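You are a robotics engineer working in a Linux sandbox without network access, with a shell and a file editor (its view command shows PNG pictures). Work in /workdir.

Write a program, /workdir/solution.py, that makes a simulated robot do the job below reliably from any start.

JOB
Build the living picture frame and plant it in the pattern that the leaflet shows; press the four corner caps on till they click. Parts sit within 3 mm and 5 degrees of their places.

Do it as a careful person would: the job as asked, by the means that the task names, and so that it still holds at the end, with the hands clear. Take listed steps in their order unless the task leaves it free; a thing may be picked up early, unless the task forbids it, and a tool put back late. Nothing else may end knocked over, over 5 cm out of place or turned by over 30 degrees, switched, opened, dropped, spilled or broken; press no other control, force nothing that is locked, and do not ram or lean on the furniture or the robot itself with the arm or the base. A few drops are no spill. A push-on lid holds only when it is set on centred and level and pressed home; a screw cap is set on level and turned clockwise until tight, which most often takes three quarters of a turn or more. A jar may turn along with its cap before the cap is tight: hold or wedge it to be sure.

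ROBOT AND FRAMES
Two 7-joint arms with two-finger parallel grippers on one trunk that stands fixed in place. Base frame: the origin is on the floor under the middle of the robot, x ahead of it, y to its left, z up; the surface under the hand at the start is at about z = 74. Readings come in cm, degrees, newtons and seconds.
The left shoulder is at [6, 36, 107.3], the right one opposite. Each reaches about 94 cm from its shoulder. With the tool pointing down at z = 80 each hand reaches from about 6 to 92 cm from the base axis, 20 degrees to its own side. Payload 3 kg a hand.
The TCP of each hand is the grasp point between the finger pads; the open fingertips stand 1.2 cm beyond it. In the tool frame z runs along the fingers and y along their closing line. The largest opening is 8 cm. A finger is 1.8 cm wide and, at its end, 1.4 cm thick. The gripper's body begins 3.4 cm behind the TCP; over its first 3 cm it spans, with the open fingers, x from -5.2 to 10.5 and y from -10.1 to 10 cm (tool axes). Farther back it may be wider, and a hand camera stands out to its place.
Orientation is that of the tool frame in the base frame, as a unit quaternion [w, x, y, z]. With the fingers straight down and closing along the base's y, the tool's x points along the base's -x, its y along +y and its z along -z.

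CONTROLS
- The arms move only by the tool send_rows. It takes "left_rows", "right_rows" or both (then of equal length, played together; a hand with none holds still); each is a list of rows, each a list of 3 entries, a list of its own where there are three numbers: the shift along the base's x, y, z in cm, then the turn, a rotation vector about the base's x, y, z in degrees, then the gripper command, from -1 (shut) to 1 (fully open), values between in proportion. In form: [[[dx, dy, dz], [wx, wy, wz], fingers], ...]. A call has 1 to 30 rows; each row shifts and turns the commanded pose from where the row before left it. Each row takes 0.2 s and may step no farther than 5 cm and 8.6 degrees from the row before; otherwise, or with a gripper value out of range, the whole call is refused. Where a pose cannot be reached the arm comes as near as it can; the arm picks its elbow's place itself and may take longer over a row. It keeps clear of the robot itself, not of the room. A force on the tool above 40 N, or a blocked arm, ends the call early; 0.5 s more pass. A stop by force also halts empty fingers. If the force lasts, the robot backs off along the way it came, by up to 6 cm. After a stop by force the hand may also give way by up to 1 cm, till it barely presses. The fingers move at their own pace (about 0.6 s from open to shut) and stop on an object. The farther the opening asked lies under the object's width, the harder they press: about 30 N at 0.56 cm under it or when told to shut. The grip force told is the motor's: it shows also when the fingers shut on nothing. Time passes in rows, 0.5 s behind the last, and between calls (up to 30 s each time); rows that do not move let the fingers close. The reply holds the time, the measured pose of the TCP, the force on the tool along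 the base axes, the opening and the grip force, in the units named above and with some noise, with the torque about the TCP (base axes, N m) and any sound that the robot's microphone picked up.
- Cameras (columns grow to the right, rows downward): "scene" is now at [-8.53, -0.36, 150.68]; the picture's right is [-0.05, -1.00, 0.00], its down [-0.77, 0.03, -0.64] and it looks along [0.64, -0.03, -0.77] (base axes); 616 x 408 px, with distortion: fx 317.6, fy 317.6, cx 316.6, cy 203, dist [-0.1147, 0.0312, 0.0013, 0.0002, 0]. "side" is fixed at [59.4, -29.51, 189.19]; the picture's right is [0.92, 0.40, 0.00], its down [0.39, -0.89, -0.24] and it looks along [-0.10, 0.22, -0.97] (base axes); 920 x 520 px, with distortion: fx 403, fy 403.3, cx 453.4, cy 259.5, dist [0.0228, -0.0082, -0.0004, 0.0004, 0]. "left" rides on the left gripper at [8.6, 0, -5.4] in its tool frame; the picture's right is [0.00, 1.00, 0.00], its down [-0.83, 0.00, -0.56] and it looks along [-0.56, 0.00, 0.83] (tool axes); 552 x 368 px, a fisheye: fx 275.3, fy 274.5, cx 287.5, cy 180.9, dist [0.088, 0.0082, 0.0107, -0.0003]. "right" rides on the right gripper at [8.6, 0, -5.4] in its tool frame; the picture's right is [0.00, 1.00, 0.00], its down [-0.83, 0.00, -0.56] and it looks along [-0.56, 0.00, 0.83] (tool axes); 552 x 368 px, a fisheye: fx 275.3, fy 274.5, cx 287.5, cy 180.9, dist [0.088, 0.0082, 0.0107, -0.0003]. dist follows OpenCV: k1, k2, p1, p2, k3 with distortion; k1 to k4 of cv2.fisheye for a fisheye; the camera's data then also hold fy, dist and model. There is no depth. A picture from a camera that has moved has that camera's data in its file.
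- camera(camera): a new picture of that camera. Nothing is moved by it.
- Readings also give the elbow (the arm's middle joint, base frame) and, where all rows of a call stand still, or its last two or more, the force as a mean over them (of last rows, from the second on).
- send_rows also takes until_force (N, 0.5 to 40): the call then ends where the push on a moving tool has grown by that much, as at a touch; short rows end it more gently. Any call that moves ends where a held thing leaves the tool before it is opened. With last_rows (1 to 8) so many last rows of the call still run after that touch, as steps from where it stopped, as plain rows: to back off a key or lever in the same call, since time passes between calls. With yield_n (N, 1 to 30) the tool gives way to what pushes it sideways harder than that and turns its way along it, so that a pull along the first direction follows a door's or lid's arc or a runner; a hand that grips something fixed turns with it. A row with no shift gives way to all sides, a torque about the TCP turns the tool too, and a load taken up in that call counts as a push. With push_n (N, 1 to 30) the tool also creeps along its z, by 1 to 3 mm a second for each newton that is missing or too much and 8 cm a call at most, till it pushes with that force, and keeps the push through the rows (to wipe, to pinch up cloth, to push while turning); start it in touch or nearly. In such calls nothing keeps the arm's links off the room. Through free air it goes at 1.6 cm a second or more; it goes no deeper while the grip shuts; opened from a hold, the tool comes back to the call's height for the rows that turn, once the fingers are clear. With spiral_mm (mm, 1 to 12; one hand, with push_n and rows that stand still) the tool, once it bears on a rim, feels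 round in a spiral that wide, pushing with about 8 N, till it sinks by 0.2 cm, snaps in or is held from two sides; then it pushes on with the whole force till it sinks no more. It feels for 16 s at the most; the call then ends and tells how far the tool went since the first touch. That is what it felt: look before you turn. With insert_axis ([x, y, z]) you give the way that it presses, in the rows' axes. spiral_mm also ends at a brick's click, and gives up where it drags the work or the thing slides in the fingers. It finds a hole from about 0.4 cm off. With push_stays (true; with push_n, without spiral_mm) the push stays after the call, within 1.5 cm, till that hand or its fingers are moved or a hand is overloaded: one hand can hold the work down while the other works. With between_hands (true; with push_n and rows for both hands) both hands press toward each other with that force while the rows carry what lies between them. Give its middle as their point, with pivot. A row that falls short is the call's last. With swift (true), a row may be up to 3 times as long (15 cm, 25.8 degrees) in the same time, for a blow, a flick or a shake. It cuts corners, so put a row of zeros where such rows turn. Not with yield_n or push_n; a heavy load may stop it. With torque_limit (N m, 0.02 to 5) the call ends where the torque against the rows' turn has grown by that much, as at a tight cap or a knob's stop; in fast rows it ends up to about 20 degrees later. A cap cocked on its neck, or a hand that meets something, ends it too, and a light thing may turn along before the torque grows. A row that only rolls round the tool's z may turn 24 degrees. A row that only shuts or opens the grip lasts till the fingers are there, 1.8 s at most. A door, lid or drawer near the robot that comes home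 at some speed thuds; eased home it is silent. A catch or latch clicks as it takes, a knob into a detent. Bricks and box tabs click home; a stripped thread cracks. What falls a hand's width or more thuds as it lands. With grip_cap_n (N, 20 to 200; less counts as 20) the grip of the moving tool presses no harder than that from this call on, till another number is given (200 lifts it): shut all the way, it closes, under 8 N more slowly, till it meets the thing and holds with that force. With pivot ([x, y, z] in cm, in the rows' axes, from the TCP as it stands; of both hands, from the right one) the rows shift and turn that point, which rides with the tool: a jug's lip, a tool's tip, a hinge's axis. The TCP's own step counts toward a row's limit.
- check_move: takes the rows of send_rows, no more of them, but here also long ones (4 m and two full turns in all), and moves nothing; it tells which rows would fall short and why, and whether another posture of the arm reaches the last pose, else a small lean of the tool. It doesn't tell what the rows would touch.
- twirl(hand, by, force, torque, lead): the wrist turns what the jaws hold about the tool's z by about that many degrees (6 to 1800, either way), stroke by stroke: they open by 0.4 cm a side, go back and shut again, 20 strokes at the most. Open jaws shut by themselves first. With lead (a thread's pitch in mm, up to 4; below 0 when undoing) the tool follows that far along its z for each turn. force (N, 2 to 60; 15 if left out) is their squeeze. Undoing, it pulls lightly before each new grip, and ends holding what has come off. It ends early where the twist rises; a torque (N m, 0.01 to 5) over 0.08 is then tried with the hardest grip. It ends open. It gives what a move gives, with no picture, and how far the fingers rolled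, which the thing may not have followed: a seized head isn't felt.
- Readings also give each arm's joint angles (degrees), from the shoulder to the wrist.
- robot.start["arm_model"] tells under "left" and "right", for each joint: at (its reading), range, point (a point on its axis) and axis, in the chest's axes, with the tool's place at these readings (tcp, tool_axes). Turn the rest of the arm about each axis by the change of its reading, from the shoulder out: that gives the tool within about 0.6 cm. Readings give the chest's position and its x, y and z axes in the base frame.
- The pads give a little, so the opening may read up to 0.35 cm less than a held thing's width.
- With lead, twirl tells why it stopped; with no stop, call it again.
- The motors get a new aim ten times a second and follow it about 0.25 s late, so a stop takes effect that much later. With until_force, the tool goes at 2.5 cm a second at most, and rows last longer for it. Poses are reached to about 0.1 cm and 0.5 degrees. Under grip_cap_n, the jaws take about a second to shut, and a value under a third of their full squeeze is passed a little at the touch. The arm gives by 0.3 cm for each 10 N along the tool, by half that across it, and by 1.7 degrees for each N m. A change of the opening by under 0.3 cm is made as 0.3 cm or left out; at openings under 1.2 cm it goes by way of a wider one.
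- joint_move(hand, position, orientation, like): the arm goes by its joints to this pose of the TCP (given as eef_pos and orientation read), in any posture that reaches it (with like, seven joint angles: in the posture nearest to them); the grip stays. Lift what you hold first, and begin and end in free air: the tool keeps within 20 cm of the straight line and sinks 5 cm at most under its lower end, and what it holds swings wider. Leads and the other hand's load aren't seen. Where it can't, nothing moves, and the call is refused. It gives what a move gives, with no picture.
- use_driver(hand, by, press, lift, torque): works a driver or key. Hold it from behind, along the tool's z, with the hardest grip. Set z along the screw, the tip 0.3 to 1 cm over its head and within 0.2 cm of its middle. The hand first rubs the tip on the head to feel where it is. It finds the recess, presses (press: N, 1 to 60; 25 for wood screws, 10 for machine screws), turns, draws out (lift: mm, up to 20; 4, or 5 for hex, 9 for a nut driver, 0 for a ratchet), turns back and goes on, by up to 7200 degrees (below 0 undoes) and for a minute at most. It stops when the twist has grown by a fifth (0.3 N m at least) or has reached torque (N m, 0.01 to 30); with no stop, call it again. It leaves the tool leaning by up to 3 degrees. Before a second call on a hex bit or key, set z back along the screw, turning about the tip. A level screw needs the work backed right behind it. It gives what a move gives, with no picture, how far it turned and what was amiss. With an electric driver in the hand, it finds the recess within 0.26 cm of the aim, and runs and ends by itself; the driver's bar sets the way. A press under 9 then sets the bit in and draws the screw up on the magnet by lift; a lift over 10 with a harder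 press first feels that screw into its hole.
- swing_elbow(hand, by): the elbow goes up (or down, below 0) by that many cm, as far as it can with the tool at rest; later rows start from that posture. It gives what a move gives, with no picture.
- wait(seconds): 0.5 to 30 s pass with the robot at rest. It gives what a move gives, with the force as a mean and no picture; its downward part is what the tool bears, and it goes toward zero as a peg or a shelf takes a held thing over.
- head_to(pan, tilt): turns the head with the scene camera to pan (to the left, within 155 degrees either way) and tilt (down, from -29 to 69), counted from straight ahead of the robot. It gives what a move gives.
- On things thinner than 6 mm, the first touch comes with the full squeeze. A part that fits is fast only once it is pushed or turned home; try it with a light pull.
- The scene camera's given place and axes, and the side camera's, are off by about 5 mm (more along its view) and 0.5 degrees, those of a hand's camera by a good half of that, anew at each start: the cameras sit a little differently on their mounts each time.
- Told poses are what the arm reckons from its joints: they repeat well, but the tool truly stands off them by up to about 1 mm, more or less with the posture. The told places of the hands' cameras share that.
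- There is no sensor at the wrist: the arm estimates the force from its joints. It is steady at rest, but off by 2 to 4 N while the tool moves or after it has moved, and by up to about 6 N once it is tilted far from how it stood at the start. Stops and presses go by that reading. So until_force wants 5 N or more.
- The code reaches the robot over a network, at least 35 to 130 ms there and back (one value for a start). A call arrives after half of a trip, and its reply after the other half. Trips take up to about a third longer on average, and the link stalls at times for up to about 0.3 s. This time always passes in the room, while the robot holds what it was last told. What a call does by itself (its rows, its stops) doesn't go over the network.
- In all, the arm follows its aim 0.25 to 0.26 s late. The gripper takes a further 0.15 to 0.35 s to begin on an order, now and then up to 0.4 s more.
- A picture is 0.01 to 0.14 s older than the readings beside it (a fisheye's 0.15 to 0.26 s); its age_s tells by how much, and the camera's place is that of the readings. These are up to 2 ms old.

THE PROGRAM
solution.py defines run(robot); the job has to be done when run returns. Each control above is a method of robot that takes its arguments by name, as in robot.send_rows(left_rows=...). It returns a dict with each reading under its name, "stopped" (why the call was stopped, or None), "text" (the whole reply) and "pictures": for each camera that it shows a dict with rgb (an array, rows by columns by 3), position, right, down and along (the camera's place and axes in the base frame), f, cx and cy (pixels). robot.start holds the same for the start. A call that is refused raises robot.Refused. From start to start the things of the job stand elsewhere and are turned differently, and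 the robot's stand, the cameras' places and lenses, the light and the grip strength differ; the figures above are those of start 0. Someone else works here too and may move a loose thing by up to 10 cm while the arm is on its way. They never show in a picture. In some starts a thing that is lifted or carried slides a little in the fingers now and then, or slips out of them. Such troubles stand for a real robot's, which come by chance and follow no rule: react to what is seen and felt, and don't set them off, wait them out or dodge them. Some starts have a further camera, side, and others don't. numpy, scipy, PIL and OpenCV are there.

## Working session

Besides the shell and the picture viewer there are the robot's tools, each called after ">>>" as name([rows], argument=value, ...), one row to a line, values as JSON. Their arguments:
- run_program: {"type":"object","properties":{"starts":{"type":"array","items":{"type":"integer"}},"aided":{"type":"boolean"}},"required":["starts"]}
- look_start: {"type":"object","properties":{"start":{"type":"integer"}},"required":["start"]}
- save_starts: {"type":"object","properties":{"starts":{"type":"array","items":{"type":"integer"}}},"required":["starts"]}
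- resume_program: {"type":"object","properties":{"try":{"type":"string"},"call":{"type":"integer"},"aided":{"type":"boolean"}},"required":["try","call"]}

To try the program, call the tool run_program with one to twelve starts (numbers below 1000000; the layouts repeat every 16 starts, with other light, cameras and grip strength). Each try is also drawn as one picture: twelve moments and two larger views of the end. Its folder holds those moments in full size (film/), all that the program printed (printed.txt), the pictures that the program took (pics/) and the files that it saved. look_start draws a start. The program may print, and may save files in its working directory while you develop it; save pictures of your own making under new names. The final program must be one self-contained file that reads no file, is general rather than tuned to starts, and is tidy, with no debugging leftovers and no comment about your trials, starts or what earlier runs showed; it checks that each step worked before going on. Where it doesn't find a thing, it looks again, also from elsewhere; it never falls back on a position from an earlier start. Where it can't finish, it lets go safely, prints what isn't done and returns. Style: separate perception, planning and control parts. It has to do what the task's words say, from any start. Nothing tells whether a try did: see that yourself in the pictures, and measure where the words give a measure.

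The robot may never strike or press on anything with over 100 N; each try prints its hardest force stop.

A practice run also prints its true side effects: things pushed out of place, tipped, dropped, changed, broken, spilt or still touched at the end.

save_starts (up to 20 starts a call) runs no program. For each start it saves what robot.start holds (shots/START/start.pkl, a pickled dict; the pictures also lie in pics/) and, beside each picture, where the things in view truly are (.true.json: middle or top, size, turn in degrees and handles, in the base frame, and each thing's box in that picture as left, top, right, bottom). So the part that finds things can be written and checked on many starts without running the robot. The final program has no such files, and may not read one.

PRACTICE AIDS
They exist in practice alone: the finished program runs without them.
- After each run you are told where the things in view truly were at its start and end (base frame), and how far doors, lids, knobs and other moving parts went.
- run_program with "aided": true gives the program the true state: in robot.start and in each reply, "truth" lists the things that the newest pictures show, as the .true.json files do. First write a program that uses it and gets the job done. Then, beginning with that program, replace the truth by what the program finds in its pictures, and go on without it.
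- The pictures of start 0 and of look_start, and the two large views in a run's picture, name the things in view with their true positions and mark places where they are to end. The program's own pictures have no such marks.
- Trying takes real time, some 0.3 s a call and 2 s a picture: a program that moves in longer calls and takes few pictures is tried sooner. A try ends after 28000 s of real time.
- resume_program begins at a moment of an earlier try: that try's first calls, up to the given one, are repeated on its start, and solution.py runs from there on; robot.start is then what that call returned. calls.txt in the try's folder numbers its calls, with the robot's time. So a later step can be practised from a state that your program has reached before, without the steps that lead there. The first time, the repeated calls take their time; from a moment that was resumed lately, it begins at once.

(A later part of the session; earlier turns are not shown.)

```bash
cd /workdir; ls; ls src dev runs | head -150; wc -l src/*.py
```

```text
dev
pics
runs
shots
solution.py
src
start0
dev:
anom.py
b1.py
b2.py
ba2.pkl
ba_cam.pkl
ba_tool.pkl
blk.py
build.py
c1.py
c2.py
c3.py
c4.py
cal.pkl
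chk1.py
chk2.py
chk3.py
chk4.py
chk5.py
chk6.py
cmd.py
cmd2.py
colours.pkl
e1.py
ed.py
elb.py
env.py
ex1.py
ex10.py
ex11.py
ex12.py
ex2.py
ex3.py
ex4.py
ex5.py
ex6.py
ex7.py
ex8.py
ex9.py
exlib.py
fk.py
h1.py
h2.py
h3.py
h4.py
h5.py
judge.py
k1.py
k2.py
k3.py
k4.py
k5.py
l1.pkl
l1.py
l2.py
lg.py
lint.py
m1.py
m2.py
meas.py
mont.py
nat.py
p1.py
p2.py
p3.py
p4.py
p5.py
p6.py
p7.py
p8.py
p9.py
pe2.py
plugerr.py
plughist.py
pv.py
q1.py
q2.py
q3.py
q4.py
q5.py
q6.py
q7.py
q8.py
r1.py
r2.py
r3.py
r4.py
r5.py
r6.py
replay.py
slides.py
slips.py
src_1030
src_1200
src_1300
src_1500
src_1600
sreg.py
sv.py
t1.py
t10.py
t11.py
t12.py
t13.py
t14.py
t15.py
t2.py
t3.py
t4.py
t5.py
t6.py
t7.py
t8.py
t9.py
tr.sh
trace.py
u1.py
u10.py
u11.py
u12.py
u13.py
u14.py
u15.py
u16.py
u17.py
u18.py
u19.py
u2.py
u20.py
u21.py
u3.py
u4.py
u5.py
u6.py
u7.py
u8.py
u9.py
x1.py

runs:
002_start1
007_start0
008_start17
008_start18
008_start19
008_start20
008_start21
008_start25
008_start27
008_start30
   177 src/10_geometry.py
   192 src/20_kit.py
   154 src/30_views.py
   168 src/35_fit.py
   150 src/40_bench.py
   256 src/45_find.py
   277 src/50_scene.py
   479 src/60_plan.py
   174 src/70_control.py
   307 src/75_skills.py
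   221 src/80_job.py
  2555 total
```

```bash
cd /workdir; cat src/60_plan.py
```

```text
# ======================================================================
# Planning
# ======================================================================

HOVER = 6.5             # how far the open hand stays back from a part for the last look
CARRY_LEVEL = 6.8       # of a carried part's lowest point, over the board
PLUG_DROPS = (2.5, 2.9, 3.3)  # the fingers fit neither into a cell nor between plants: a plug is let go from here
LEAST_GAP = 0.1
HANDS_APART = 1.0
FIXES_PER_SLOT = 3
# The tilts from which a cap or a plug that is let go topples the right way, and what speaks against each.
TO_ITS_SIDE, TO_ITS_FOOT = {90: 0.0, 100: 0.8, 110: 5.0}, {0: 0.0, 10: 0.8, 20: 1.6, 30: 2.4}


def tool_attitude(yaw, pitch=0.0):
    return turn(Z, yaw) @ turn(Y, pitch) @ POINTING_DOWN


def drawn_back(poses, length=HOVER):
    return poses @ shift(0, 0, -length)


class Reach:
    """What one arm can do, by a simple model in which its elbow stands over the line from shoulder to wrist."""
    UPPER_ARM, FOREARM, WRIST_OFFSET, HAND = 32.7, 39.3, 8.8, 20.7

    def __init__(self, shoulder):
        self.shoulder, self.side = np.asarray(shoulder, float), np.sign(shoulder[1])
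        self.setbacks = []      # tool poses that did not work out

    def yaw_and_roll(self, poses):
        """The tool's yaw, counted so that the arm can follow it, and the roll that it asks of the wrist."""
        out = drawn_back(poses, self.HAND)[..., :3, 3] - self.shoulder
        bearing = np.degrees(np.arctan2(out[..., 1], out[..., 0]))
        axes = poses @ POINTING_DOWN.T
        yaw = np.degrees(np.arctan2(axes[..., 1, 0] - axes[..., 0, 1], axes[..., 0, 0] + axes[..., 1, 1]))
        roll = (yaw - bearing + 45 * self.side + 180) % 360 - 180 - 45 * self.side
        return bearing + roll, roll

    def posture(self, poses):
        """How far the wrist is from the shoulder, how steeply the upper arm rises, and how far the wrist bends down."""
        out, axis = drawn_back(poses, self.HAND)[..., :3, 3] - self.shoulder, poses[..., :3, 2]
        wrist = out - self.WRIST_OFFSET * unit(out - axis * (out * axis).sum(-1, keepdims=True))
        stretch, slope = np.linalg.norm(wrist, axis=-1), 90 - angle_between(wrist, Z)
        at_shoulder, at_wrist = (np.degrees(np.arccos(np.clip((a * a + stretch ** 2 - b * b) / (2 * a * stretch), -1, 1)))
                                 for a, b in itertools.permutations((self.UPPER_ARM, self.FOREARM)))
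        dip = np.degrees(np.arctan2(-axis[..., 2], (axis * unit(wrist * (1, 1, 0))).sum(-1)))
        return stretch, slope + at_shoulder, dip + slope - at_wrist - 12

    def strain(self, poses):
        """A cost for each tool pose, endless where the arm cannot take it or its elbow would swing out behind."""
        stretch, rise, bend = self.posture(poses)
        roll, tilt = self.yaw_and_roll(poses)[1], angle_between(poses[..., :3, 2], -Z)
        twist = np.abs(roll + 45 * self.side)
        excesses = ((stretch - np.clip(stretch, 28, 65)) / 3.5, roll / 140, tilt / 25, np.maximum(twist - 120, 0) / 20,
                    np.maximum(rise - 88, 0) / 6, np.minimum(bend - 8, 0) / 12)
        cost = np.square(excesses).sum(0)
        for setback in self.setbacks:
            cost += 2 * np.exp(-np.square((poses - setback)[..., :3, :] / (0.4, 0.4, 0.4, 2.0)).sum((-2, -1)))
        possible = (stretch > 23.5) & (stretch < 70.8) & (twist < 152) & (tilt < 56) & (rise < 104) & (bend > -25)
        return np.where(possible, cost, np.inf)

    def sweep(self, waypoints):
        """Closely spaced poses along straight lines through the waypoints."""
        yaws = self.yaw_and_roll(np.array(waypoints))[0]
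        states = np.array([np.r_[pose[:3, 3], rotation_vector(pose @ inverse(tool_attitude(yaw))), yaw]
                           for pose, yaw in zip(waypoints, yaws)])
        dense = [states[:1]]
        for start, end in zip(states, states[1:]):
            count = int(max(np.linalg.norm((end - start)[:3]), np.linalg.norm((end - start)[3:]) / 3)) + 1
            dense.append(np.linspace(start, end, count + 1)[1:])
        dense = np.concatenate(dense)
        return small_motion(dense[:, :6]) @ tool_attitude(dense[:, 6])


def find_route(reach, start, goal, body, obstacles, inner_x):
    """A free path for the hand and its load: straight, over the top, or round by the robot's side."""
    top = max(start[2, 3], goal[2, 3])
    for rise, inward in [(None, False), *itertools.product((0, 3, 7), (False, True)), (14, True), (22, False)]:
        via = [] if rise is None else [raised(pose, top + rise - pose[2, 3]) for pose in (start, goal)]
        if inward:
            via[1:1] = [shift(min(inner_x - pose[0, 3], 0), 0, 0) @ pose for pose in via]
        path = reach.sweep([start, *via, goal])
        gaps = body.clearance(obstacles, path, 2.5)
        wanted = np.ones(len(path))     # the gap, which may be less near either end and straight over it
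        for end in (0, -1):
            away = path[:, :3, 3] - path[end, :3, 3]
            wanted = np.min([wanted, gaps[end] - 0.15 + np.linalg.norm(away, axis=1) / 4,
                             LEAST_GAP + np.linalg.norm(away[:, :2], axis=1) / 4], axis=0)
        strain = reach.strain(path)
        if (gaps >= wanted).all() and (np.isfinite(strain).all() or not np.isfinite(strain[0])):
            return path
    return None


def carrying_pose(arm, tool, level):
    """The pose over this one at which the load clears everything, even if it should slide and tip in the fingers."""
    corners = arm.load.kind.solid.corners().reshape(-1, 3)
    held = carry(inverse(arm.grasp), corners)
    sag = min(0.7 + 0.4 * np.abs(held[:, 0]).max(), 6.0)
    poses = [raised(tool, level + CARRY_LEVEL + room - carry(tool, held)[:, 2].min()) for room in (sag, sag / 2, 0)]
    return min(poses, key=lambda pose: max(arm.reach.strain(pose), 6))


def showing_pose(arm, tool, things):
    """A pose near this one at which the hand's camera has the bare mat behind the near end of a held slat."""
    held = carry(inverse(arm.grasp), arm.load.kind.edges[:, 0])
    end = held[held[:, 0] > held[:, 0].max() - 2.2]
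    marks = np.concatenate([end + X * slide for slide in (-1, 1)])
    eye, options = CAMERA_MOUNT[:3, 3], []
    for ahead, aside in itertools.product(range(0, 13, 2), (0, -3, 3)):
        pose = shift((ahead * tool[:3, 0] + aside * tool[:3, 1]) * (1, 1, 0)) @ tool
        busy = things.hide(carry(pose, eye), carry(pose, eye + 40 * unit(marks - eye))).mean()
        options.append((6 * busy + 0.05 * (ahead + abs(aside)) + 0.5 * max(arm.reach.strain(pose), 4), pose))
    return min(options, key=lambda option: option[0])[1]


def vantage(reach, target, span, yaw, pitch, obstacles):
    """A tool pose whose camera looks at the target from about this direction and distance, or None."""
    for extra, turned, lowered in sorted(itertools.product((0, 4, 9), (1, 0.6, 0.2), (0, 10, 20, 30, 40)),
                                         key=lambda change: 2 * change[0] + 50 * (1 - change[1]) + change[2]):
        camera = make_pose((tool_attitude(yaw * turned, pitch - lowered) @ CAMERA_MOUNT)[:3, :3], target)
        pose = drawn_back(camera, span + extra) @ inverse(CAMERA_MOUNT)
        if reach.strain(pose) < 7 and hand_boxes(8.0).clearance(obstacles, pose[None])[0] > 1.5:
            return pose
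    return None


@dataclass(eq=False)
class Grips:
    """The ways to hold a part across one of its widths: tool poses in its frame, and what speaks against each."""
    width: float
    tools: np.ndarray
    costs: np.ndarray
    slack: float = 0.0      # for a hold on leaves rather than on flat faces: how much narrower it may turn out


@cache
def grips_of(kind):
    closings = [[Y]] if kind is PLUG else [[Y], [Z, -Z]]
    return [grips_across(kind, axes) for axes in closings]


def grips_across(kind, closings):
    width = 2 * kind.half @ np.abs(closings[0])
    count = int((kind.half[0] - 0.9) / 0.7)
    offsets = 0.7 * np.arange(-count, count + 1) if kind.is_slat else np.arange(-2, 3) * 0.3 * kind.half[0] ** 0.5
    tools, costs = [], []
    for closing, lean, (rank, bite) in itertools.product(closings, range(0, 360, 10), enumerate(kind.bites)):
        approach = carry(turn(closing, lean), X)
        if abs(approach[0]) > (0.7 if kind.is_slat else 0.0 if closing[2] else 1.0) + 1e-6:
            continue
        surface = np.min(kind.half / np.maximum(np.abs(approach), 1e-6))
        axes = np.array([np.cross(closing, approach), closing, approach]).T
        sideways, reluctance = (X, 0.2) if kind.is_slat else (axes[:, 0], 4.0)
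        for offset in offsets:
            tools.append(make_pose(axes, offset * sideways + approach * (bite - FINGERTIP - surface)))
            costs.append(0.5 * rank + reluctance * offset ** 2 / kind.half[0])
    tools, costs = np.array(tools), np.array(costs)
    pads = [plane_grid(shift(0, side * (width / 2 - 0.3), 0.3) @ turn(X, 90), 0.8, 0.8, 0.2).reshape(-1, 3)
            for side in (-1, 1)]
    contact = np.min([(kind.bearing or kind.body).contain(carry(tools, pad).reshape(-1, 3)).reshape(len(tools), -1).mean(1)
                      for pad in pads], axis=0)
    near_end = carry(inverse(tools), kind.body.corners().reshape(-1, 3))[..., 0].max(1)
    costs += 1.0 - contact / contact.max() + 4.0 * (near_end > 8.35) + 0.4 * (kind.is_slat & (near_end < 5))
    keep = (contact > 0.3 * contact.max()) & ((PALM + CAMERA_BODY).clearance(kind.solid, tools) > 0.15)
    return Grips(width, tools[keep], costs[keep])


def seating_grips(kind):
    """The grips for putting a part into its slot. A plug is dropped in, so the hand must not lean much over it."""
    if kind is not PLUG:
        return grips_of(kind)
    (grips,) = grips_of(kind)
    steep = angle_between(grips.tools[:, :3, 2], -Z) < 25
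    return [Grips(grips.width, grips.tools[steep], grips.costs[steep])]


def shoulder_grips(bench, cap):
    """Ways to lift a cap that barely shows over the mat's edge, with the lowest corner of the pads."""
    leans = np.arange(-40, 41, 5)
    over_mat = carry(inverse(bench.site), cap.place)[2] + BOARD_THICKNESS
    heights = LEAST_GAP + 0.04 + 0.15 * np.abs(np.sin(np.radians(leans))) - over_mat
    tools = [shift(0, 0, height) @ tool_attitude(0, lean) @ shift(0.75 * np.sign(lean), 0, -FINGERTIP)
             for lean, height in zip(leans, heights)]
    return Grips(2 * CAP.half[1], np.array(tools), np.full(len(tools), 5.0))


def corner_grips():
    """Ways to lift a plug that lies on its side in the mouth of a cell: by a corner of its soil, past the leaves."""
    tools = [turn(Z, 45) @ shift(2.75, 0, 0) @ turn(Z, lean) @ turn(Y, -90) @ turn(Z, roll) @ shift(0, 0, 0.9 - FINGERTIP)
             for lean in range(-30, 31, 10) for roll in (90, -90)]
    return Grips(2 * PLUG.half[2], np.array(tools), np.full(len(tools), 5.0))


def level_twins(kind, pose):
    """The two of a pose's like attitudes in which fingers that close along its y are most nearly level."""
    return sorted(pose @ kind.twins, key=lambda twin: abs(twin[2, 1]))[:2]


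def crown_grips(plug):
    """Ways to lift a plug by its plant, for one so far down in a cell that the fingers cannot get at its soil."""
    ways = itertools.product(range(0, 360, 15), (0, 15, -15, 30, -30), (0, 10, -10), (0.4, 0.85))
    yaws, leans, rolls, backs = np.array(list(ways)).T
    tools = tool_attitude(yaws, leans) @ turn(X, rolls) @ make_pose(place=np.outer(backs, -Z))
    tools = inverse(level_twins(PLUG, plug.pose)[0]) @ shift(carry(plug.pose, Z * CROWN_HEIGHT)) @ tools
    askew = np.abs(tools[:, 2, 1])
    return Grips(3.7, tools[askew < 0.25], (12 + backs + 6 * askew)[askew < 0.25], slack=1.0)


@dataclass(eq=False)
class Leg:
    """One hand's share in moving a part: how it holds the part, and where it takes it."""
    arm: "Arm"
    grasp: np.ndarray
    grips: Grips
    opening: float
    goal: np.ndarray
    cost: float
    skew: float = 0.0

    def tool_at(self, part):
        return part.pose @ turn(X, self.skew) @ self.grasp


def release_opening(kind, width):
    return width + (0.3 if kind is PLUG else 0.9)


def rate_grips(reach, grips, poses, opening, obstacles):
    """For each pose of a part and each grip, what it costs to have the hand there and to come and go."""
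    tools = poses[:, None] @ grips.tools
    stages = (tools, drawn_back(tools), raised(tools, HOVER))
    costs, downward = np.full(tools.shape[:2], np.inf), tools[..., 2, 2] < -0.5
    costs[downward] = np.max([reach.strain(stage[downward]) for stage in stages], axis=0)
    near, hand = obstacles.near(poses[:, :3, 3].mean(0), 45), hand_boxes(opening)
    for stage in stages:
        fit = np.isfinite(costs)
        gaps = hand.clearance(near, stage[fit], 1.0)
        costs[fit] += np.where(gaps > LEAST_GAP, 0.25 / (np.abs(gaps) + 0.15) - 0.25 / 1.15, np.inf)
    return costs


def pick_options(arm, part, grips, obstacles):
    """For each grip: the cost of taking the part so, the twin of its pose that is meant, and the opening.

    A slat at the end of the arm's reach is taken askew; the closing fingers then tip it a little.
    """
    kind = part.kind
    ways = [(0, 2.2, 0.0), (0, 1.3, 0.4), (0, 0.7, 1.2)]
    if kind.is_slat and np.linalg.norm((part.place - arm.reach.shoulder)[:2]) > 76:
        ways += [(skew, 3.0, abs(skew) / 6) for skew in (-20, -14, -8, 8, 14, 20)]
    skews, margins, _ = np.array(ways).T
    eyes = (drawn_back((part.pose @ kind.twins)[:, None] @ grips.tools) @ CAMERA_MOUNT)[..., :3, 3]
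    near, marks = obstacles.near(part.place, 20), carry(part.pose, rectangle(*0.7 * kind.half[:2], 0))
    unseen = sum(near.hide(mark, eyes.reshape(-1, 3)) for mark in marks).reshape(eyes.shape[:2])
    costs = np.concatenate([rate_grips(arm.reach, grips, part.pose @ turn(X, skew) @ kind.twins,
                                       grips.width + margin, obstacles) + extra + unseen for skew, margin, extra in ways])
    way, twin = np.divmod(costs.argmin(0), kind.symmetry)
    return costs.min(0) + grips.costs, kind.twins[twin], grips.width + margins[way], skews[way]


def place_options(arm, kind, grips, goals, obstacles):
    """For each grip: the cost of setting the part down so, and the goal that suits it."""
    poses, extras = map(np.array, zip(*goals))
    costs = rate_grips(arm.reach, grips, poses, release_opening(kind, grips.width), obstacles) + extras[:, None]
    return costs.min(0), poses[costs.argmin(0)]


def plan_direct(arms, part, goals, obstacles, all_grips):
    """The best single leg that takes a part to one of the goals, each a pose with a cost; or None."""
    legs = []
    for arm, grips in itertools.product(arms, all_grips):
        taking, twins, openings, skews = pick_options(arm, part, grips, obstacles)
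        if np.isfinite(taking).any():
            placing, poses = place_options(arm, part.kind, grips, goals, obstacles)
            best = (taking + placing).argmin()
            crossing = np.maximum(-arm.reach.side * part.place[1], 0) / 6
            legs.append(Leg(arm, twins[best] @ grips.tools[best], grips, openings[best],
                            poses[best] @ inverse(twins[best]), (taking + placing)[best] + crossing, skews[best]))
    return min((leg for leg in legs if np.isfinite(leg.cost)), key=lambda leg: leg.cost, default=None)


def plan_handover(arms, part, goals, obstacles, meeting):
    """Two legs that roll a slat over by passing it from hand to hand at the meeting point; or None."""
    kind, plans = part.kind, []
    for (giver, taker), (given, taken) in itertools.product((arms, arms[::-1]), itertools.permutations(grips_of(kind))):
        taking, twins, openings, skews = pick_options(giver, part, given, obstacles)
        placing, poses = place_options(taker, kind, taken, goals, obstacles)
        if not (np.isfinite(taking).any() and np.isfinite(placing).any()):
            continue
        opening = taken.width + 2.2
        for yaw, roll in itertools.product(range(0, 360, 45), (45, 135, 225, 315)):
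            middle = shift(meeting) @ turn(Z, yaw) @ turn(X, roll)
            costs = []
            for arm, grips, cost in ((giver, given, taking), (taker, taken, placing + taken.costs)):
                tools = middle @ grips.tools
                own_side = drawn_back(tools, Reach.HAND)[:, 1, 3] * arm.reach.side > 4
                costs.append(cost + np.where(own_side, arm.reach.strain(tools), np.inf))
            seconds = np.flatnonzero(np.isfinite(costs[1]))
            for first in np.argsort(costs[0])[:min(25, np.isfinite(costs[0]).sum()) * bool(len(seconds))]:
                other = hand_boxes(given.width + 2.2).moved(given.tools[first])
                gaps = hand_boxes(opening).clearance(other, taken.tools[seconds], 3.0)
                totals = costs[0][first] + costs[1][seconds] + np.where(gaps > HANDS_APART, 3.0 - gaps, np.inf)
                second, twin = seconds[totals.argmin()], twins[first]
                plans.append([Leg(giver, twin @ given.tools[first], given, openings[first],
                                  middle @ inverse(twin), totals.min(), skews[first]),
                              Leg(taker, twin @ taken.tools[second], taken, opening,
                                  poses[second] @ inverse(twin), 0.0)])
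    return min((legs for legs in plans if np.isfinite(legs[0].cost)), key=lambda legs: legs[0].cost, default=None)


def slot_goals(slot, board):
    drops = PLUG_DROPS if slot.kind is PLUG else (0.0,)
    return [(raised(board @ slot.pose @ twin, drop), 0.6 * rank)
            for rank, drop in enumerate(drops) for twin in slot.kind.twins]


def free_spots(scene, part):
    """Poses of the part upright on free places of the mat, roomy ones near the board and the robot first."""
    bench, kind, obstacles = scene.bench, part.kind, scene.obstacles(part)
    x0, x1, y0, y1 = np.add(bench.mat, (5, -5, 6, -6))
    spots = np.array([bench.site @ shift(x, y, kind.half[2] - BOARD_THICKNESS) @ turn(Z, yaw)
                      for x in np.arange(x0, x1, 2.0) for y in np.arange(y0, y1, 2.0)
                      for yaw in ((0, 90) if kind.is_slat else (0,))])
    x, y = (kind.half[0] + 1.5, 4.2) if kind.is_slat else (kind.half[0] + 2.5, kind.half[0] + 2.5)
    room = Boxes([shift(0, 0, 2.5)], [(x, y, 2.2 + kind.half[2])])
    ends = carry(inverse(bench.site) @ spots, np.array([X, -X]) * kind.half[0])[..., 0]
    spots = spots[(room.clearance(obstacles, spots, 0.5) > 0) & (ends.min(1) > bench.mat[0] + 1)]
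    cramped = sum(room.grown((margin, margin, 0)).clearance(obstacles, spots, 0.5) < 0 for margin in (2, 4, 6, 8))
    local = carry(inverse(bench.site), spots[:, :3, 3])
    costs = np.hypot(local[:, 0] + 8, 0.5 * local[:, 1]) + 0.2 * np.abs(spots[:, 1, 3] - part.place[1])
    costs += cramped * (5.0 if kind is CAP else 1.0)
    chosen = []
    for spot in spots[np.argsort(costs)]:
        if len(chosen) < 8 and all(distance(spot, other) > 6 for other in chosen):
            chosen.append(spot)
    return chosen


def resting_goals(bench, part, spot):
    """Ways to leave a part on a spot so that it ends upright, or at least nearer to that."""
    kind = part.kind
    if kind.is_slat:
        rolls = (90, -90) if part.tilt > 135 else (0,)
        attitudes = [(twin @ turn(X, roll), 0.0) for twin in kind.twins for roll in rolls]
    else:
        tilts = TO_ITS_SIDE if part.tilt > 135 else TO_ITS_FOOT if part.tilt > 30 else {0: 0.0}
        attitudes = [(turn(Z, yaw) @ turn(Y, side * tilt), cost)
                     for yaw in range(0, 360, 45) for tilt, cost in tilts.items() for side in (-1, 1)]
    return [(grounded(bench, kind, spot @ attitude), cost) for attitude, cost in attitudes]


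def shifting_goals(bench, part, spot):
    """Ways to leave a part on a spot with the same side up; flat if the hand can manage that."""
    goals = []
    for pose, cost in ((laid_flat(bench, part.kind, part.pose), 0.0), (part.pose, 3.0)):
        turned = turned_in_place(make_pose(pose[:3, :3], spot[:3, 3]), turn(Z, np.arange(0, 360, 15)))
        goals += [(goal, cost) for goal in grounded(bench, part.kind, turned)
                  if not part.kind.is_slat or abs(unit(goal[:2, 0]) @ spot[:2, 0]) > 0.99]
    return goals


@dataclass(eq=False)
class Transfer:
    """How a part is to be moved: into a slot, or without one to a better place or attitude."""
    part: Part
    legs: list
    slot: Slot = None


@dataclass(eq=False)
class Press:
    """How a part that stands in the mouth of its slot is to be pushed home with the shut fingertips."""
    part: Part
    arm: "Arm"
    tool: np.ndarray
    depth: float
    slot: Slot


def plan_straight_in(scene, arms, pairs):
    for slot in dict.fromkeys(slot for slot, _ in pairs):
        goals, grips = slot_goals(slot, scene.bench.board), seating_grips(slot.kind)
        plans = [Transfer(part, [leg], slot) for own, part in pairs if own is slot and part.tilt < 45
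                 and (leg := plan_direct(arms, part, goals, scene.obstacles(part), grips))]
        if plans:
            return min(plans, key=lambda plan: plan.legs[0].cost)
    return None


def plan_by_stages(scene, arms, slot, part):
    """The first move for a part that one hand cannot take into its slot in one go; or None."""
    bench = scene.bench
    meeting = (np.clip(bench.board[0, 3] - 8, 50, 57), 0.0, bench.level + 20)
    goals, obstacles = slot_goals(slot, bench.board), scene.obstacles(part)
    rolled = part.kind.is_slat and part.tilt > 45
    if rolled and (legs := plan_handover(arms, part, goals, obstacles, meeting)):
        return Transfer(part, legs, slot)
    spots = (spot for spot in free_spots(scene, part)
             if plan_direct(arms, Part(part.kind, spot), goals, obstacles, seating_grips(part.kind)))
    for spot in itertools.islice(spots, 3):
        resting = resting_goals(bench, part, spot)
        if rolled and (legs := plan_handover(arms, part, resting, obstacles, meeting)):
            return Transfer(part, legs)
        if not rolled and (leg := plan_direct(arms, part, resting, obstacles, grips_of(part.kind))):
            return Transfer(part, [leg])
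    return None


def plan_shift(scene, arms, part):
    """A move that takes a part, as it lies, to a free spot; or None."""
    grips = list(grips_of(part.kind))
    if part.kind is CAP and not scene.bench.on_mat(part.place):
        grips.append(shoulder_grips(scene.bench, part))
    if part.kind is PLUG:
        grips += [corner_grips(), crown_grips(part)]
    for spot in [spot for spot in free_spots(scene, part) if distance(spot, part.pose) > 3][:4]:
        goals = [(twin, cost) for goal, cost in shifting_goals(scene.bench, part, spot)
                 for twin in level_twins(part.kind, goal)]
        if leg := plan_direct(arms, part, goals, scene.obstacles(part), grips):
            return Transfer(part, [leg])
    return None


def plan_press(scene, arms, slot, part):
    """A push on the highest place of a part's top, if the part stands in the mouth of this slot; or None."""
    seat = scene.bench.board @ slot.pose
    offset, turned = (part.pose - seat)[:3, 3], slot.misfit(scene.bench.board, part.pose)[1]
    if np.linalg.norm(offset[:2]) > (1.2 if part.kind is PLUG else 0.5) or offset[2] > part.kind.entry - 0.5 \
            or turned > (30 if part.kind is CAP else 15) or slot.fixes >= FIXES_PER_SLOT:
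        return None
    x, y, z = part.kind.half
    spots = rectangle(x - 0.4, y - 0.4, z) if part.kind is PLUG else rectangle(max(x - 2.5, 0), 0, z)
    point = max(carry(part.pose, spots), key=lambda spot: spot[2])
    poses = np.array([drawn_back(shift(point) @ tool_attitude(yaw, pitch), FINGERTIP + 0.016 * abs(pitch))
                      for yaw in range(-90, 91, 15) for pitch in (0, -10, -20, -30)])
    gaps = hand_boxes(0.0).clearance(scene.obstacles(part), raised(poses, 0.4), 1.0)
    costs = np.array([arm.reach.strain(raised(poses, 4)) + arm.reach.strain(poses) for arm in arms])
    costs += np.where(gaps > LEAST_GAP, 1.0 - gaps, np.inf)
    arm, pose = np.unravel_index(costs.argmin(), costs.shape)
    return Press(part, arms[arm], poses[pose], point[2] - seat[2, 3] - z, slot) if np.isfinite(costs.min()) else None


def lies_in_the_way(scene, part):
    """Whether a loose part rests on the board, on the frame or on a part that is wanted now."""
    loose = scene.loose
    beneath = boxes_of(other for other in scene.parts if other is not part
                       and (other not in loose or any(slot.takes(other) for slot in scene.open_slots)))
    beneath += BOARD.solid.moved(scene.bench.board)
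    over_board = scene.bench.ground(part.place) == scene.bench.level
    return over_board or part.kind.body.clearance(beneath, raised(part.pose, -0.8)[None])[0] < -0.4


def candidate_plans(scene, arms):
    """What could be done next, the most pressing first; None stands for what cannot be done."""
    for slot in scene.open_slots:
        parts = [slot.part] if slot.part else filter(slot.takes, scene.loose)
        yield from (plan_press(scene, arms, slot, part) for part in parts)
    in_the_way = sorted((part for part in scene.loose if lies_in_the_way(scene, part)), key=lambda part: -part.place[2])
    for parts in [[part] for part in in_the_way] + [scene.loose]:
        pairs = [(slot, part) for slot in scene.open_slots for part in parts if not slot.part and slot.takes(part)]
        yield plan_straight_in(scene, arms, pairs)
        first_slots = {part: slot for slot, part in reversed(pairs)}
        yield from (plan_by_stages(scene, arms, slot, part) for part, slot in first_slots.items())
        yield from (plan_shift(scene, arms, part) for part in (parts if len(parts) == 1 else first_slots))


def plan_next(scene, arms):
    return next(filter(None, candidate_plans(scene, arms)), None)


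def lay_down_goals(scene, arm):
    """Where the hand could leave the part that it holds, the best first: on free spots, or else right under it."""
    part, hand = arm.load, hand_boxes(arm.width + 0.9)
    options = [goal for spot in free_spots(scene, part) for goal in shifting_goals(scene.bench, part, spot)]
    goals, costs = map(np.array, zip(*options, (grounded(scene.bench, part.kind, part.pose), 20.0)))
    gaps = hand.clearance(scene.obstacles(part), goals @ arm.grasp, 0.5)
    return goals[np.argsort(costs + arm.reach.strain(goals @ arm.grasp) - 20 * gaps)[:12]]
```

```bash
cd /workdir; cat src/10_geometry.py src/20_kit.py
```

```text
"""Builds the living picture frame and plants it in the pattern of the leaflet.

The file has five parts: geometry, the kit's models, perception, planning and
control; the job itself comes last. Lengths are in cm, angles in degrees, and a
pose is a 4 x 4 matrix in the robot's base frame unless it says otherwise.
"""
import itertools
from collections import Counter
from contextlib import suppress
from dataclasses import dataclass, field
from functools import cache, cached_property

import cv2
import numpy as np
from scipy.ndimage import uniform_filter
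from scipy.optimize import linear_sum_assignment
from scipy.spatial.transform import Rotation

# ======================================================================
# Geometry
# ======================================================================

X, Y, Z = np.eye(3)


def unit(vectors):
    return vectors / np.maximum(np.linalg.norm(vectors, axis=-1, keepdims=True), 1e-9)


def make_pose(axes=np.eye(3), place=(0.0, 0.0, 0.0)):
    pose = np.zeros(max(np.shape(axes)[:-2], np.shape(place)[:-1], key=len) + (4, 4))
    pose[..., :3, :3], pose[..., :3, 3], pose[..., 3, 3] = axes, place, 1.0
    return pose


def shift(*place):
    return make_pose(place=np.ravel(place))


def raised(poses, height):
    return shift(0, 0, height) @ poses


def turn(axis, degrees):
    vectors = unit(np.asarray(axis, float)) * np.asarray(degrees, float)[..., None]
    return make_pose(Rotation.from_rotvec(vectors, degrees=True).as_matrix())


def small_motion(steps):
    """The pose for three shifts followed by a rotation vector."""
    steps = np.asarray(steps, float)
    return make_pose(Rotation.from_rotvec(steps[..., 3:], degrees=True).as_matrix(), steps[..., :3])


def rotation_vector(pose):
    return Rotation.from_matrix(pose[..., :3, :3]).as_rotvec(degrees=True)


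def inverse(pose):
    return np.linalg.inv(pose)


def carry(pose, points):
    """The points as the pose, or each of several poses, places them."""
    if pose.ndim == 2:
        return points @ pose[:3, :3].T + pose[:3, 3]
    return points @ pose[:, :3, :3].transpose(0, 2, 1) + pose[:, None, :3, 3]


def angle_between(a, b):
    return np.degrees(np.arccos(np.clip(np.sum(unit(a) * unit(b), axis=-1), -1.0, 1.0)))


def swing(source, target):
    """The least turn that takes one direction into another."""
    axis = np.cross(source, target)
    return turn(axis if np.linalg.norm(axis) > 1e-6 else X, angle_between(source, target))


def turned_in_place(pose, rotation):
    return make_pose(rotation[..., :3, :3] @ pose[..., :3, :3], pose[..., :3, 3])


def distance(a, b):
    return float(np.linalg.norm(a[:3, 3] - b[:3, 3]))


def small_size(motion):
    """One measure for a small motion, in which 10 degrees count as much as 1 cm."""
    return float(np.linalg.norm(motion[:3, 3]) + np.linalg.norm(rotation_vector(motion)) / 10)


class Boxes:
    """A set of oriented boxes, the stand-in for anything solid."""

    def __init__(self, poses=(), halves=()):
        self.poses = np.reshape(np.asarray(poses, float), (-1, 4, 4))
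        self.halves = np.reshape(np.asarray(halves, float), (-1, 3))

    @classmethod
    def spanning(cls, *spans):
        """Boxes along the axes, each given as (x0, x1, y0, y1, z0, z1)."""
        spans = np.reshape(spans, (-1, 3, 2))
        return cls([shift(span.mean(1)) for span in spans], np.abs(np.diff(spans)) / 2)

    @classmethod
    def union(cls, sets):
        return sum(sets, cls())

    def __add__(self, other):
        return Boxes(np.concatenate([self.poses, other.poses]), np.concatenate([self.halves, other.halves]))

    def moved(self, pose):
        return Boxes(pose @ self.poses, self.halves)

    def grown(self, margin):
        return Boxes(self.poses, np.maximum(self.halves + margin, 0.01))

    def near(self, point, radius):
        keep = np.linalg.norm(np.maximum(np.abs(self.local(point[None])[:, 0]) - self.halves, 0), axis=1) < radius
        return Boxes(self.poses[keep], self.halves[keep])

    def local(self, points):
        """The points in every box's own frame: boxes x points x 3."""
        return (points[None] - self.poses[:, None, :3, 3]) @ self.poses[:, :3, :3]

    def corners(self):
        signs = np.array(list(itertools.product((-1, 1), repeat=3)))
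        return carry(self.poses, signs * self.halves[:, None])

    def pieces(self, length):
        """The same solid, cut into boxes that are no longer than this."""
        poses, halves = [], []
        for pose, half in zip(self.poses, self.halves):
            counts = np.ceil(2 * half / length).astype(int)
            for index in np.ndindex(*counts):
                poses.append(pose @ shift((2 * np.array(index) + 1 - counts) * half / counts))
                halves.append(half / counts)
        return Boxes(poses, halves)

    def contain(self, points):
        inside = np.zeros(len(points), bool)
        for pose, half in zip(self.poses, self.halves):
            inside |= (np.abs((points - pose[:3, 3]) @ pose[:3, :3]) < half).all(1)
        return inside

    def hide(self, eye, points):
        """For each point, whether a box lies between it and the eye."""
        start = self.local(eye[None])
        ray = self.local(points) - start
        ray[np.abs(ray) < 1e-9] = 1e-9
        middle, spread = -start / ray, self.halves[:, None] / np.abs(ray)
        enter, leave = (middle - spread).max(2), (middle + spread).min(2)
        return ((enter < leave) & (enter < 1) & (leave > 0)).any(0)

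    def clearance(self, others, poses, enough=2.0):
        """The gap to the other boxes for each pose of these (below 0: they overlap)."""
        result = np.full(len(poses), enough)
        for own, half in zip(self.poses, self.halves):
            placed = poses @ own
            offsets = others.local(placed[:, :3, 3])
            apart = np.linalg.norm(np.maximum(np.abs(offsets) - others.halves[:, None], 0), axis=2)
            box, row = np.nonzero(apart < np.linalg.norm(half) + enough)
            axes = others.poses[box, :3, :3].transpose(0, 2, 1) @ placed[row, :3, :3]
            np.minimum.at(result, row, separation(others.halves[box], half, axes, offsets[box, row]))
        return result


def separation(half_a, half_b, axes, offset):
    """The widest gap along any separating axis; box b has these axes and this offset in box a's frame."""
    own = np.broadcast_to(np.eye(3), axes.shape)
    theirs = axes.transpose(0, 2, 1)
    crossed = np.cross(own[:, :, None], theirs[:, None]).reshape(-1, 9, 3)
    tests = unit(np.concatenate([own, theirs, crossed], axis=1))
    gaps = np.abs(tests @ offset[:, :, None])[..., 0] - (np.abs(tests) @ half_a[:, :, None])[..., 0]
    gaps -= np.abs(tests @ axes) @ half_b
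    return np.where(np.linalg.norm(tests, axis=2) > 0.5, gaps, -np.inf).max(1)
# ======================================================================
# The kit, the workplace and the hand
# ======================================================================

PIN_X, PIN_Y, PIN_HEIGHT = 6.4, 12.2, 4.95
BOARD_THICKNESS, GROOVE_DEPTH, FRAME_HEIGHT, CELL_PITCH = 1.2, 0.4, 4.0, 5.8
MAT_THICKNESS, WALL_GAP = 0.9, 14.7
CROWN_HEIGHT = 3.1   # of the middle of a plant's leaves, over the middle of its soil
LEAFLET_SIZE, LEAFLET_GAP, LEAFLET_LEAN = (42.0, 29.7), 15.3, 30.0


def outline_edges(rings, spacing):
    """Samples the edges of the solid that these closed rings span.

    Each row holds a point, the edge's direction and the normals of the two faces that meet there.
    """
    rings = np.asarray(rings, float)
    ahead = np.roll(rings, -1, axis=1)
    axis = unit(np.cross(rings[0], ahead[0]).sum(0))
    if axis @ (rings[-1] - rings[0]).mean(0) < 0:
        return outline_edges(rings[::-1], spacing)
    walls = unit(np.cross(ahead[:-1] - rings[:-1] + ahead[1:] - rings[1:], rings[1:] - rings[:-1]))
    lid = np.broadcast_to(axis, walls[:1].shape)
    faces = np.concatenate([-lid, walls, lid])
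    edges = [(rings, ahead, faces[:-1], faces[1:]), (rings[:-1], rings[1:], walls, np.roll(walls, 1, axis=1))]
    rows = []
    for group in edges:
        for start, end, first, second in zip(*(part.reshape(-1, 3) for part in group)):
            count = max(1, round(np.linalg.norm(end - start) / spacing))
            rows += [(start + (end - start) * (i + 0.5) / count, unit(end - start), first, second)
                     for i in range(count)]
    return np.array(rows)


def marking_edges(ring, normal, spacing):
    """Samples a closed line that lies in a face, such as the rim of a hole."""
    rows = []
    for start, end in zip(ring, np.roll(ring, -1, axis=0)):
        count = max(1, round(np.linalg.norm(end - start) / spacing))
        rows += [(start + (end - start) * (i + 0.5) / count, unit(end - start), normal, normal) for i in range(count)]
    return np.array(rows)


def circle(radius, x, y, z, count=16):
    angles = np.arange(count) * 2 * np.pi / count
    return np.stack([x + radius * np.cos(angles), y + radius * np.sin(angles), np.full(count, z)], axis=1)


def rectangle(half_x, half_y, z):
    return np.array([(-half_x, -half_y, z), (half_x, -half_y, z), (half_x, half_y, z), (-half_x, half_y, z)])


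def rounded_square(half, radius, z):
    angles = np.radians([quarter * 90 + step * 30 for quarter in range(4) for step in range(4)])
    centres = np.repeat([(1, 1), (-1, 1), (-1, -1), (1, -1)], 4, axis=0) * (half - radius)
    return np.c_[centres + radius * np.c_[np.cos(angles), np.sin(angles)], np.full(16, z)]


def round_block(radius, bottom, top):
    return Boxes.union(Boxes.spanning((-radius, radius, -0.55 * radius, 0.55 * radius, bottom, top)).moved(turn(Z, angle))
                       for angle in (0, 60, 120))


def slat_edges(half_profile, thickness, holes=()):
    """A slat along x, from the half of its side view at positive x, listed from the bottom up."""
    profile = list(half_profile) + [(-x, z) for x, z in reversed(half_profile)]
    rings = [[(x, y, z) for x, z in profile] for y in (-thickness / 2, thickness / 2)]
    rims = [marking_edges(circle(0.39, side * x, 0, z, 12), Z * facing, 1.0)
            for x, z, facing in holes for side in (-1, 1)]
    return np.concatenate([outline_edges(rings, 0.45), *rims])


@dataclass(eq=False)
class Kind:
    """A sort of part. Its frame has x along its length and z up, as it sits in the finished picture."""
    name: str
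    materials: tuple
    count: int
    edges: np.ndarray
    body: Boxes
    bites: tuple          # how far the fingertips may reach down it, the best first
    entry: float          # how far over its seat it may first touch something
    symmetry: int = 2
    rounding: float = 0.0
    taper: float = 0.0    # how far it may rock between the pads, because its sides slant
    crown: Boxes = field(default_factory=Boxes)
    bearing: Boxes = None  # where flat pads get a hold on it, if that is not all of its body

    @cached_property
    def solid(self):
        return self.body + self.crown

    @cached_property
    def half(self):
        return np.abs(self.edges[:, 0]).max((0,))

    @cached_property
    def core(self):
        """Boxes that lie inside the body and may hide its edges."""
        return self.body.grown(-0.13) if self.is_slat else Boxes()

    @property
    def is_slat(self):
        return self.symmetry == 2

    @cached_property
    def rests(self):
        """The ways in which the part may lie: upright, on its side and upside down."""
        return np.array([turn(X, angle) for angle in (0, 90, 180)])

    def depth(self, poses):
        """How far the part's lowest point lies under its middle."""
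        return -(poses[..., 2, :3] @ self.edges[::2, 0].T).min(-1)

    @cached_property
    def twins(self):
        """The turns that leave the part looking the same."""
        return np.array([turn(Z, 360 * k / self.symmetry) for k in range(self.symmetry)])


def notch(middle):
    return [(middle + 0.65, 1.9), (middle + 0.45, 1.7), (middle + 0.45, 0.2),
            (middle - 0.45, 0.2), (middle - 0.45, 1.7), (middle - 0.65, 1.9)]


CAP_PROFILE = ((0.88, -0.76), (0.88, 0.44), (0.65, 0.64), (0.25, 0.76))
PLUG_PROFILE = ((1.85, -1.5), (2.04, -1.32), (2.27, 1.26), (2.18, 1.5))
LONG_SIDE = Kind(
    "long side", ("red",), 2,
    slat_edges([(13.2, -2), (13.2, 0), (11.2, 0), (11.2, 2)], 2.0, [(PIN_Y, 0, 1), (PIN_Y, -2, -1)]),
    Boxes.spanning((-13.2, 13.2, -1, 1, -2, 0), (-11.2, 11.2, -1, 1, -2, 2)), (2.3, 1.7, 0.95, 0.62), 4.95, rounding=0.1)
SHORT_SIDE = Kind(
    "short side", ("red",), 2,
    slat_edges([(5.4, -2), (5.4, 0), (7.4, 0), (7.4, 2)], 2.0, [(PIN_X, 2, 1), (PIN_X, 0, -1)]),
    Boxes.spanning((-7.4, 7.4, -1, 1, 0, 2), (-5.4, 5.4, -1, 1, -2, 2)), (2.3, 1.7, 0.95, 0.62), 2.95, rounding=0.1)
LONG_DIVIDER = Kind(
    "long divider", ("pale",), 1,
    slat_edges([(11.05, -1.9), (11.15, -1.8), (11.15, 1.65), (10.9, 1.9), *notch(CELL_PITCH), *notch(0)[:3]], 0.8),
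    Boxes.spanning((-11.15, 11.15, -0.4, 0.4, -1.9, 0.2),
                   *[(side * a, side * b, -0.4, 0.4, -1.9, 1.9) for a, b in ((0.45, 5.35), (6.25, 11.15))
                     for side in (-1, 1)]), (2.2, 1.6, 0.65), 4.4)
SHORT_DIVIDER = Kind(
    "short divider", ("pale",), 3,
    slat_edges([(0.45, 0), (0.45, -1.5), (0.65, -1.7), (5.15, -1.7), (5.3, -1.55), (5.3, 1.45), (5.05, 1.7)], 0.8),
    Boxes.spanning((-5.3, 5.3, -0.4, 0.4, 0, 1.7),
                   *[(side * 0.45, side * 5.3, -0.4, 0.4, -1.7, 1.7) for side in (-1, 1)]), (2.0, 1.5, 0.65), 4.0)
CAP = Kind(
    "cap", ("brass", "gold"), 4,
    np.concatenate([outline_edges([circle(radius, 0, 0, z, 24) for radius, z in CAP_PROFILE], 0.25),
                    marking_edges(circle(0.33, 0, 0, -0.76, 12), -Z, 1.0)]),
    round_block(0.85, -0.74, 0.74), (1.2, 1.4, 0.95), 0.95, symmetry=24,
    bearing=Boxes.spanning((-0.12, 0.12, -0.9, 0.9, -0.76, 0.44), (-0.25, 0.25, -0.25, 0.25, -0.76, 0.76)))
PLUG = Kind(
    "plug", ("soil",), 8,
    np.concatenate([outline_edges([rounded_square(half, 0.6, z) for half, z in PLUG_PROFILE], 0.3),
                    *[marking_edges(carry(side, np.array([(2.27, -1.6, 1.26), (2.27, 1.6, 1.26)])), side[:3, 0], 0.6)
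                      for side in turn(Z, (0, 90, 180, 270))]]),
    Boxes.spanning((-2.22, 2.22, -1.85, 1.85, -1.45, 1.5), (-1.85, 1.85, -2.22, 2.22, -1.45, 1.5)),
    (0.9, 2.2), 4.0, symmetry=4, taper=3.5,
    crown=Boxes.spanning((-0.5, 0.5, -0.5, 0.5, 1.5, 2.5)) + round_block(1.85, 2.2, 3.4) + round_block(1.35, 3.0, 4.45))
KINDS = (LONG_SIDE, SHORT_SIDE, CAP, LONG_DIVIDER, SHORT_DIVIDER, PLUG)

# The board's frame lies in the middle of its top, with x towards the leaflet and y to the left.
PINS = [(x * PIN_X, y * PIN_Y) for x in (1, -1) for y in (1, -1)]
CELLS = [(x * CELL_PITCH, y * CELL_PITCH) for x in (0.5, -0.5) for y in (1.5, 0.5, -0.5, -1.5)]
BOARD = Kind(
    "base board", ("pale",), 1,
    np.concatenate([outline_edges([rectangle(7.4, 13.2, z) for z in (-BOARD_THICKNESS, 0)], 0.5),
                    marking_edges(rectangle(0.45, 11.2, 0), Z, 0.7)]),
    Boxes.spanning((-7.4, 7.4, -13.2, 13.2, -BOARD_THICKNESS, 0)), (), 0.0,
    crown=Boxes.spanning(*[(x - 0.3, x + 0.3, y - 0.3, y + 0.3, 0, PIN_HEIGHT) for x, y in PINS]))

# The hand in the tool's frame.
FINGERTIP = 1.2
CAMERA_MOUNT = make_pose(np.array([(0, 1, 0), (-0.8274, 0, -0.5616), (-0.5616, 0, 0.8274)]).T, (8.6, 0, -5.4))
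POINTING_DOWN = turn(Y, 180)
PALM = Boxes.spanning((-2.3, 2.3, -10.2, 10.2, -7.0, -3.4), (-3.2, 3.2, -10.4, 10.4, -11.5, -6.5),
                      (-5.2, -2.0, -1.9, 1.9, -8.1, -4.2))
CAMERA_BODY = Boxes.spanning((7.3, 11.3, -1.7, 1.7, -8.4, -4.6), (3.0, 8.0, -1.0, 1.0, -10.0, -6.3))
WRIST = Boxes.spanning((-6.5, 6.5, -8.5, 8.5, -15.0, -10.5), (-5.5, 5.5, -5.5, 5.5, -29.0, -15.0))


def fingers(opening):
    inner = opening / 2
    one = Boxes.spanning((-0.9, 0.9, inner, inner + 1.45, -0.8, FINGERTIP),
                         (-1.05, 1.05, inner + 1.0, inner + 2.65, -3.5, -2.3))
    one += Boxes([shift(0, inner + 1.56, -0.72) @ turn(X, 19.4)], [(0.95, 0.5, 1.85)])
    return one + one.moved(turn(Z, 180))


def hand_boxes(opening):
    return fingers(opening) + PALM + CAMERA_BODY + WRIST
```

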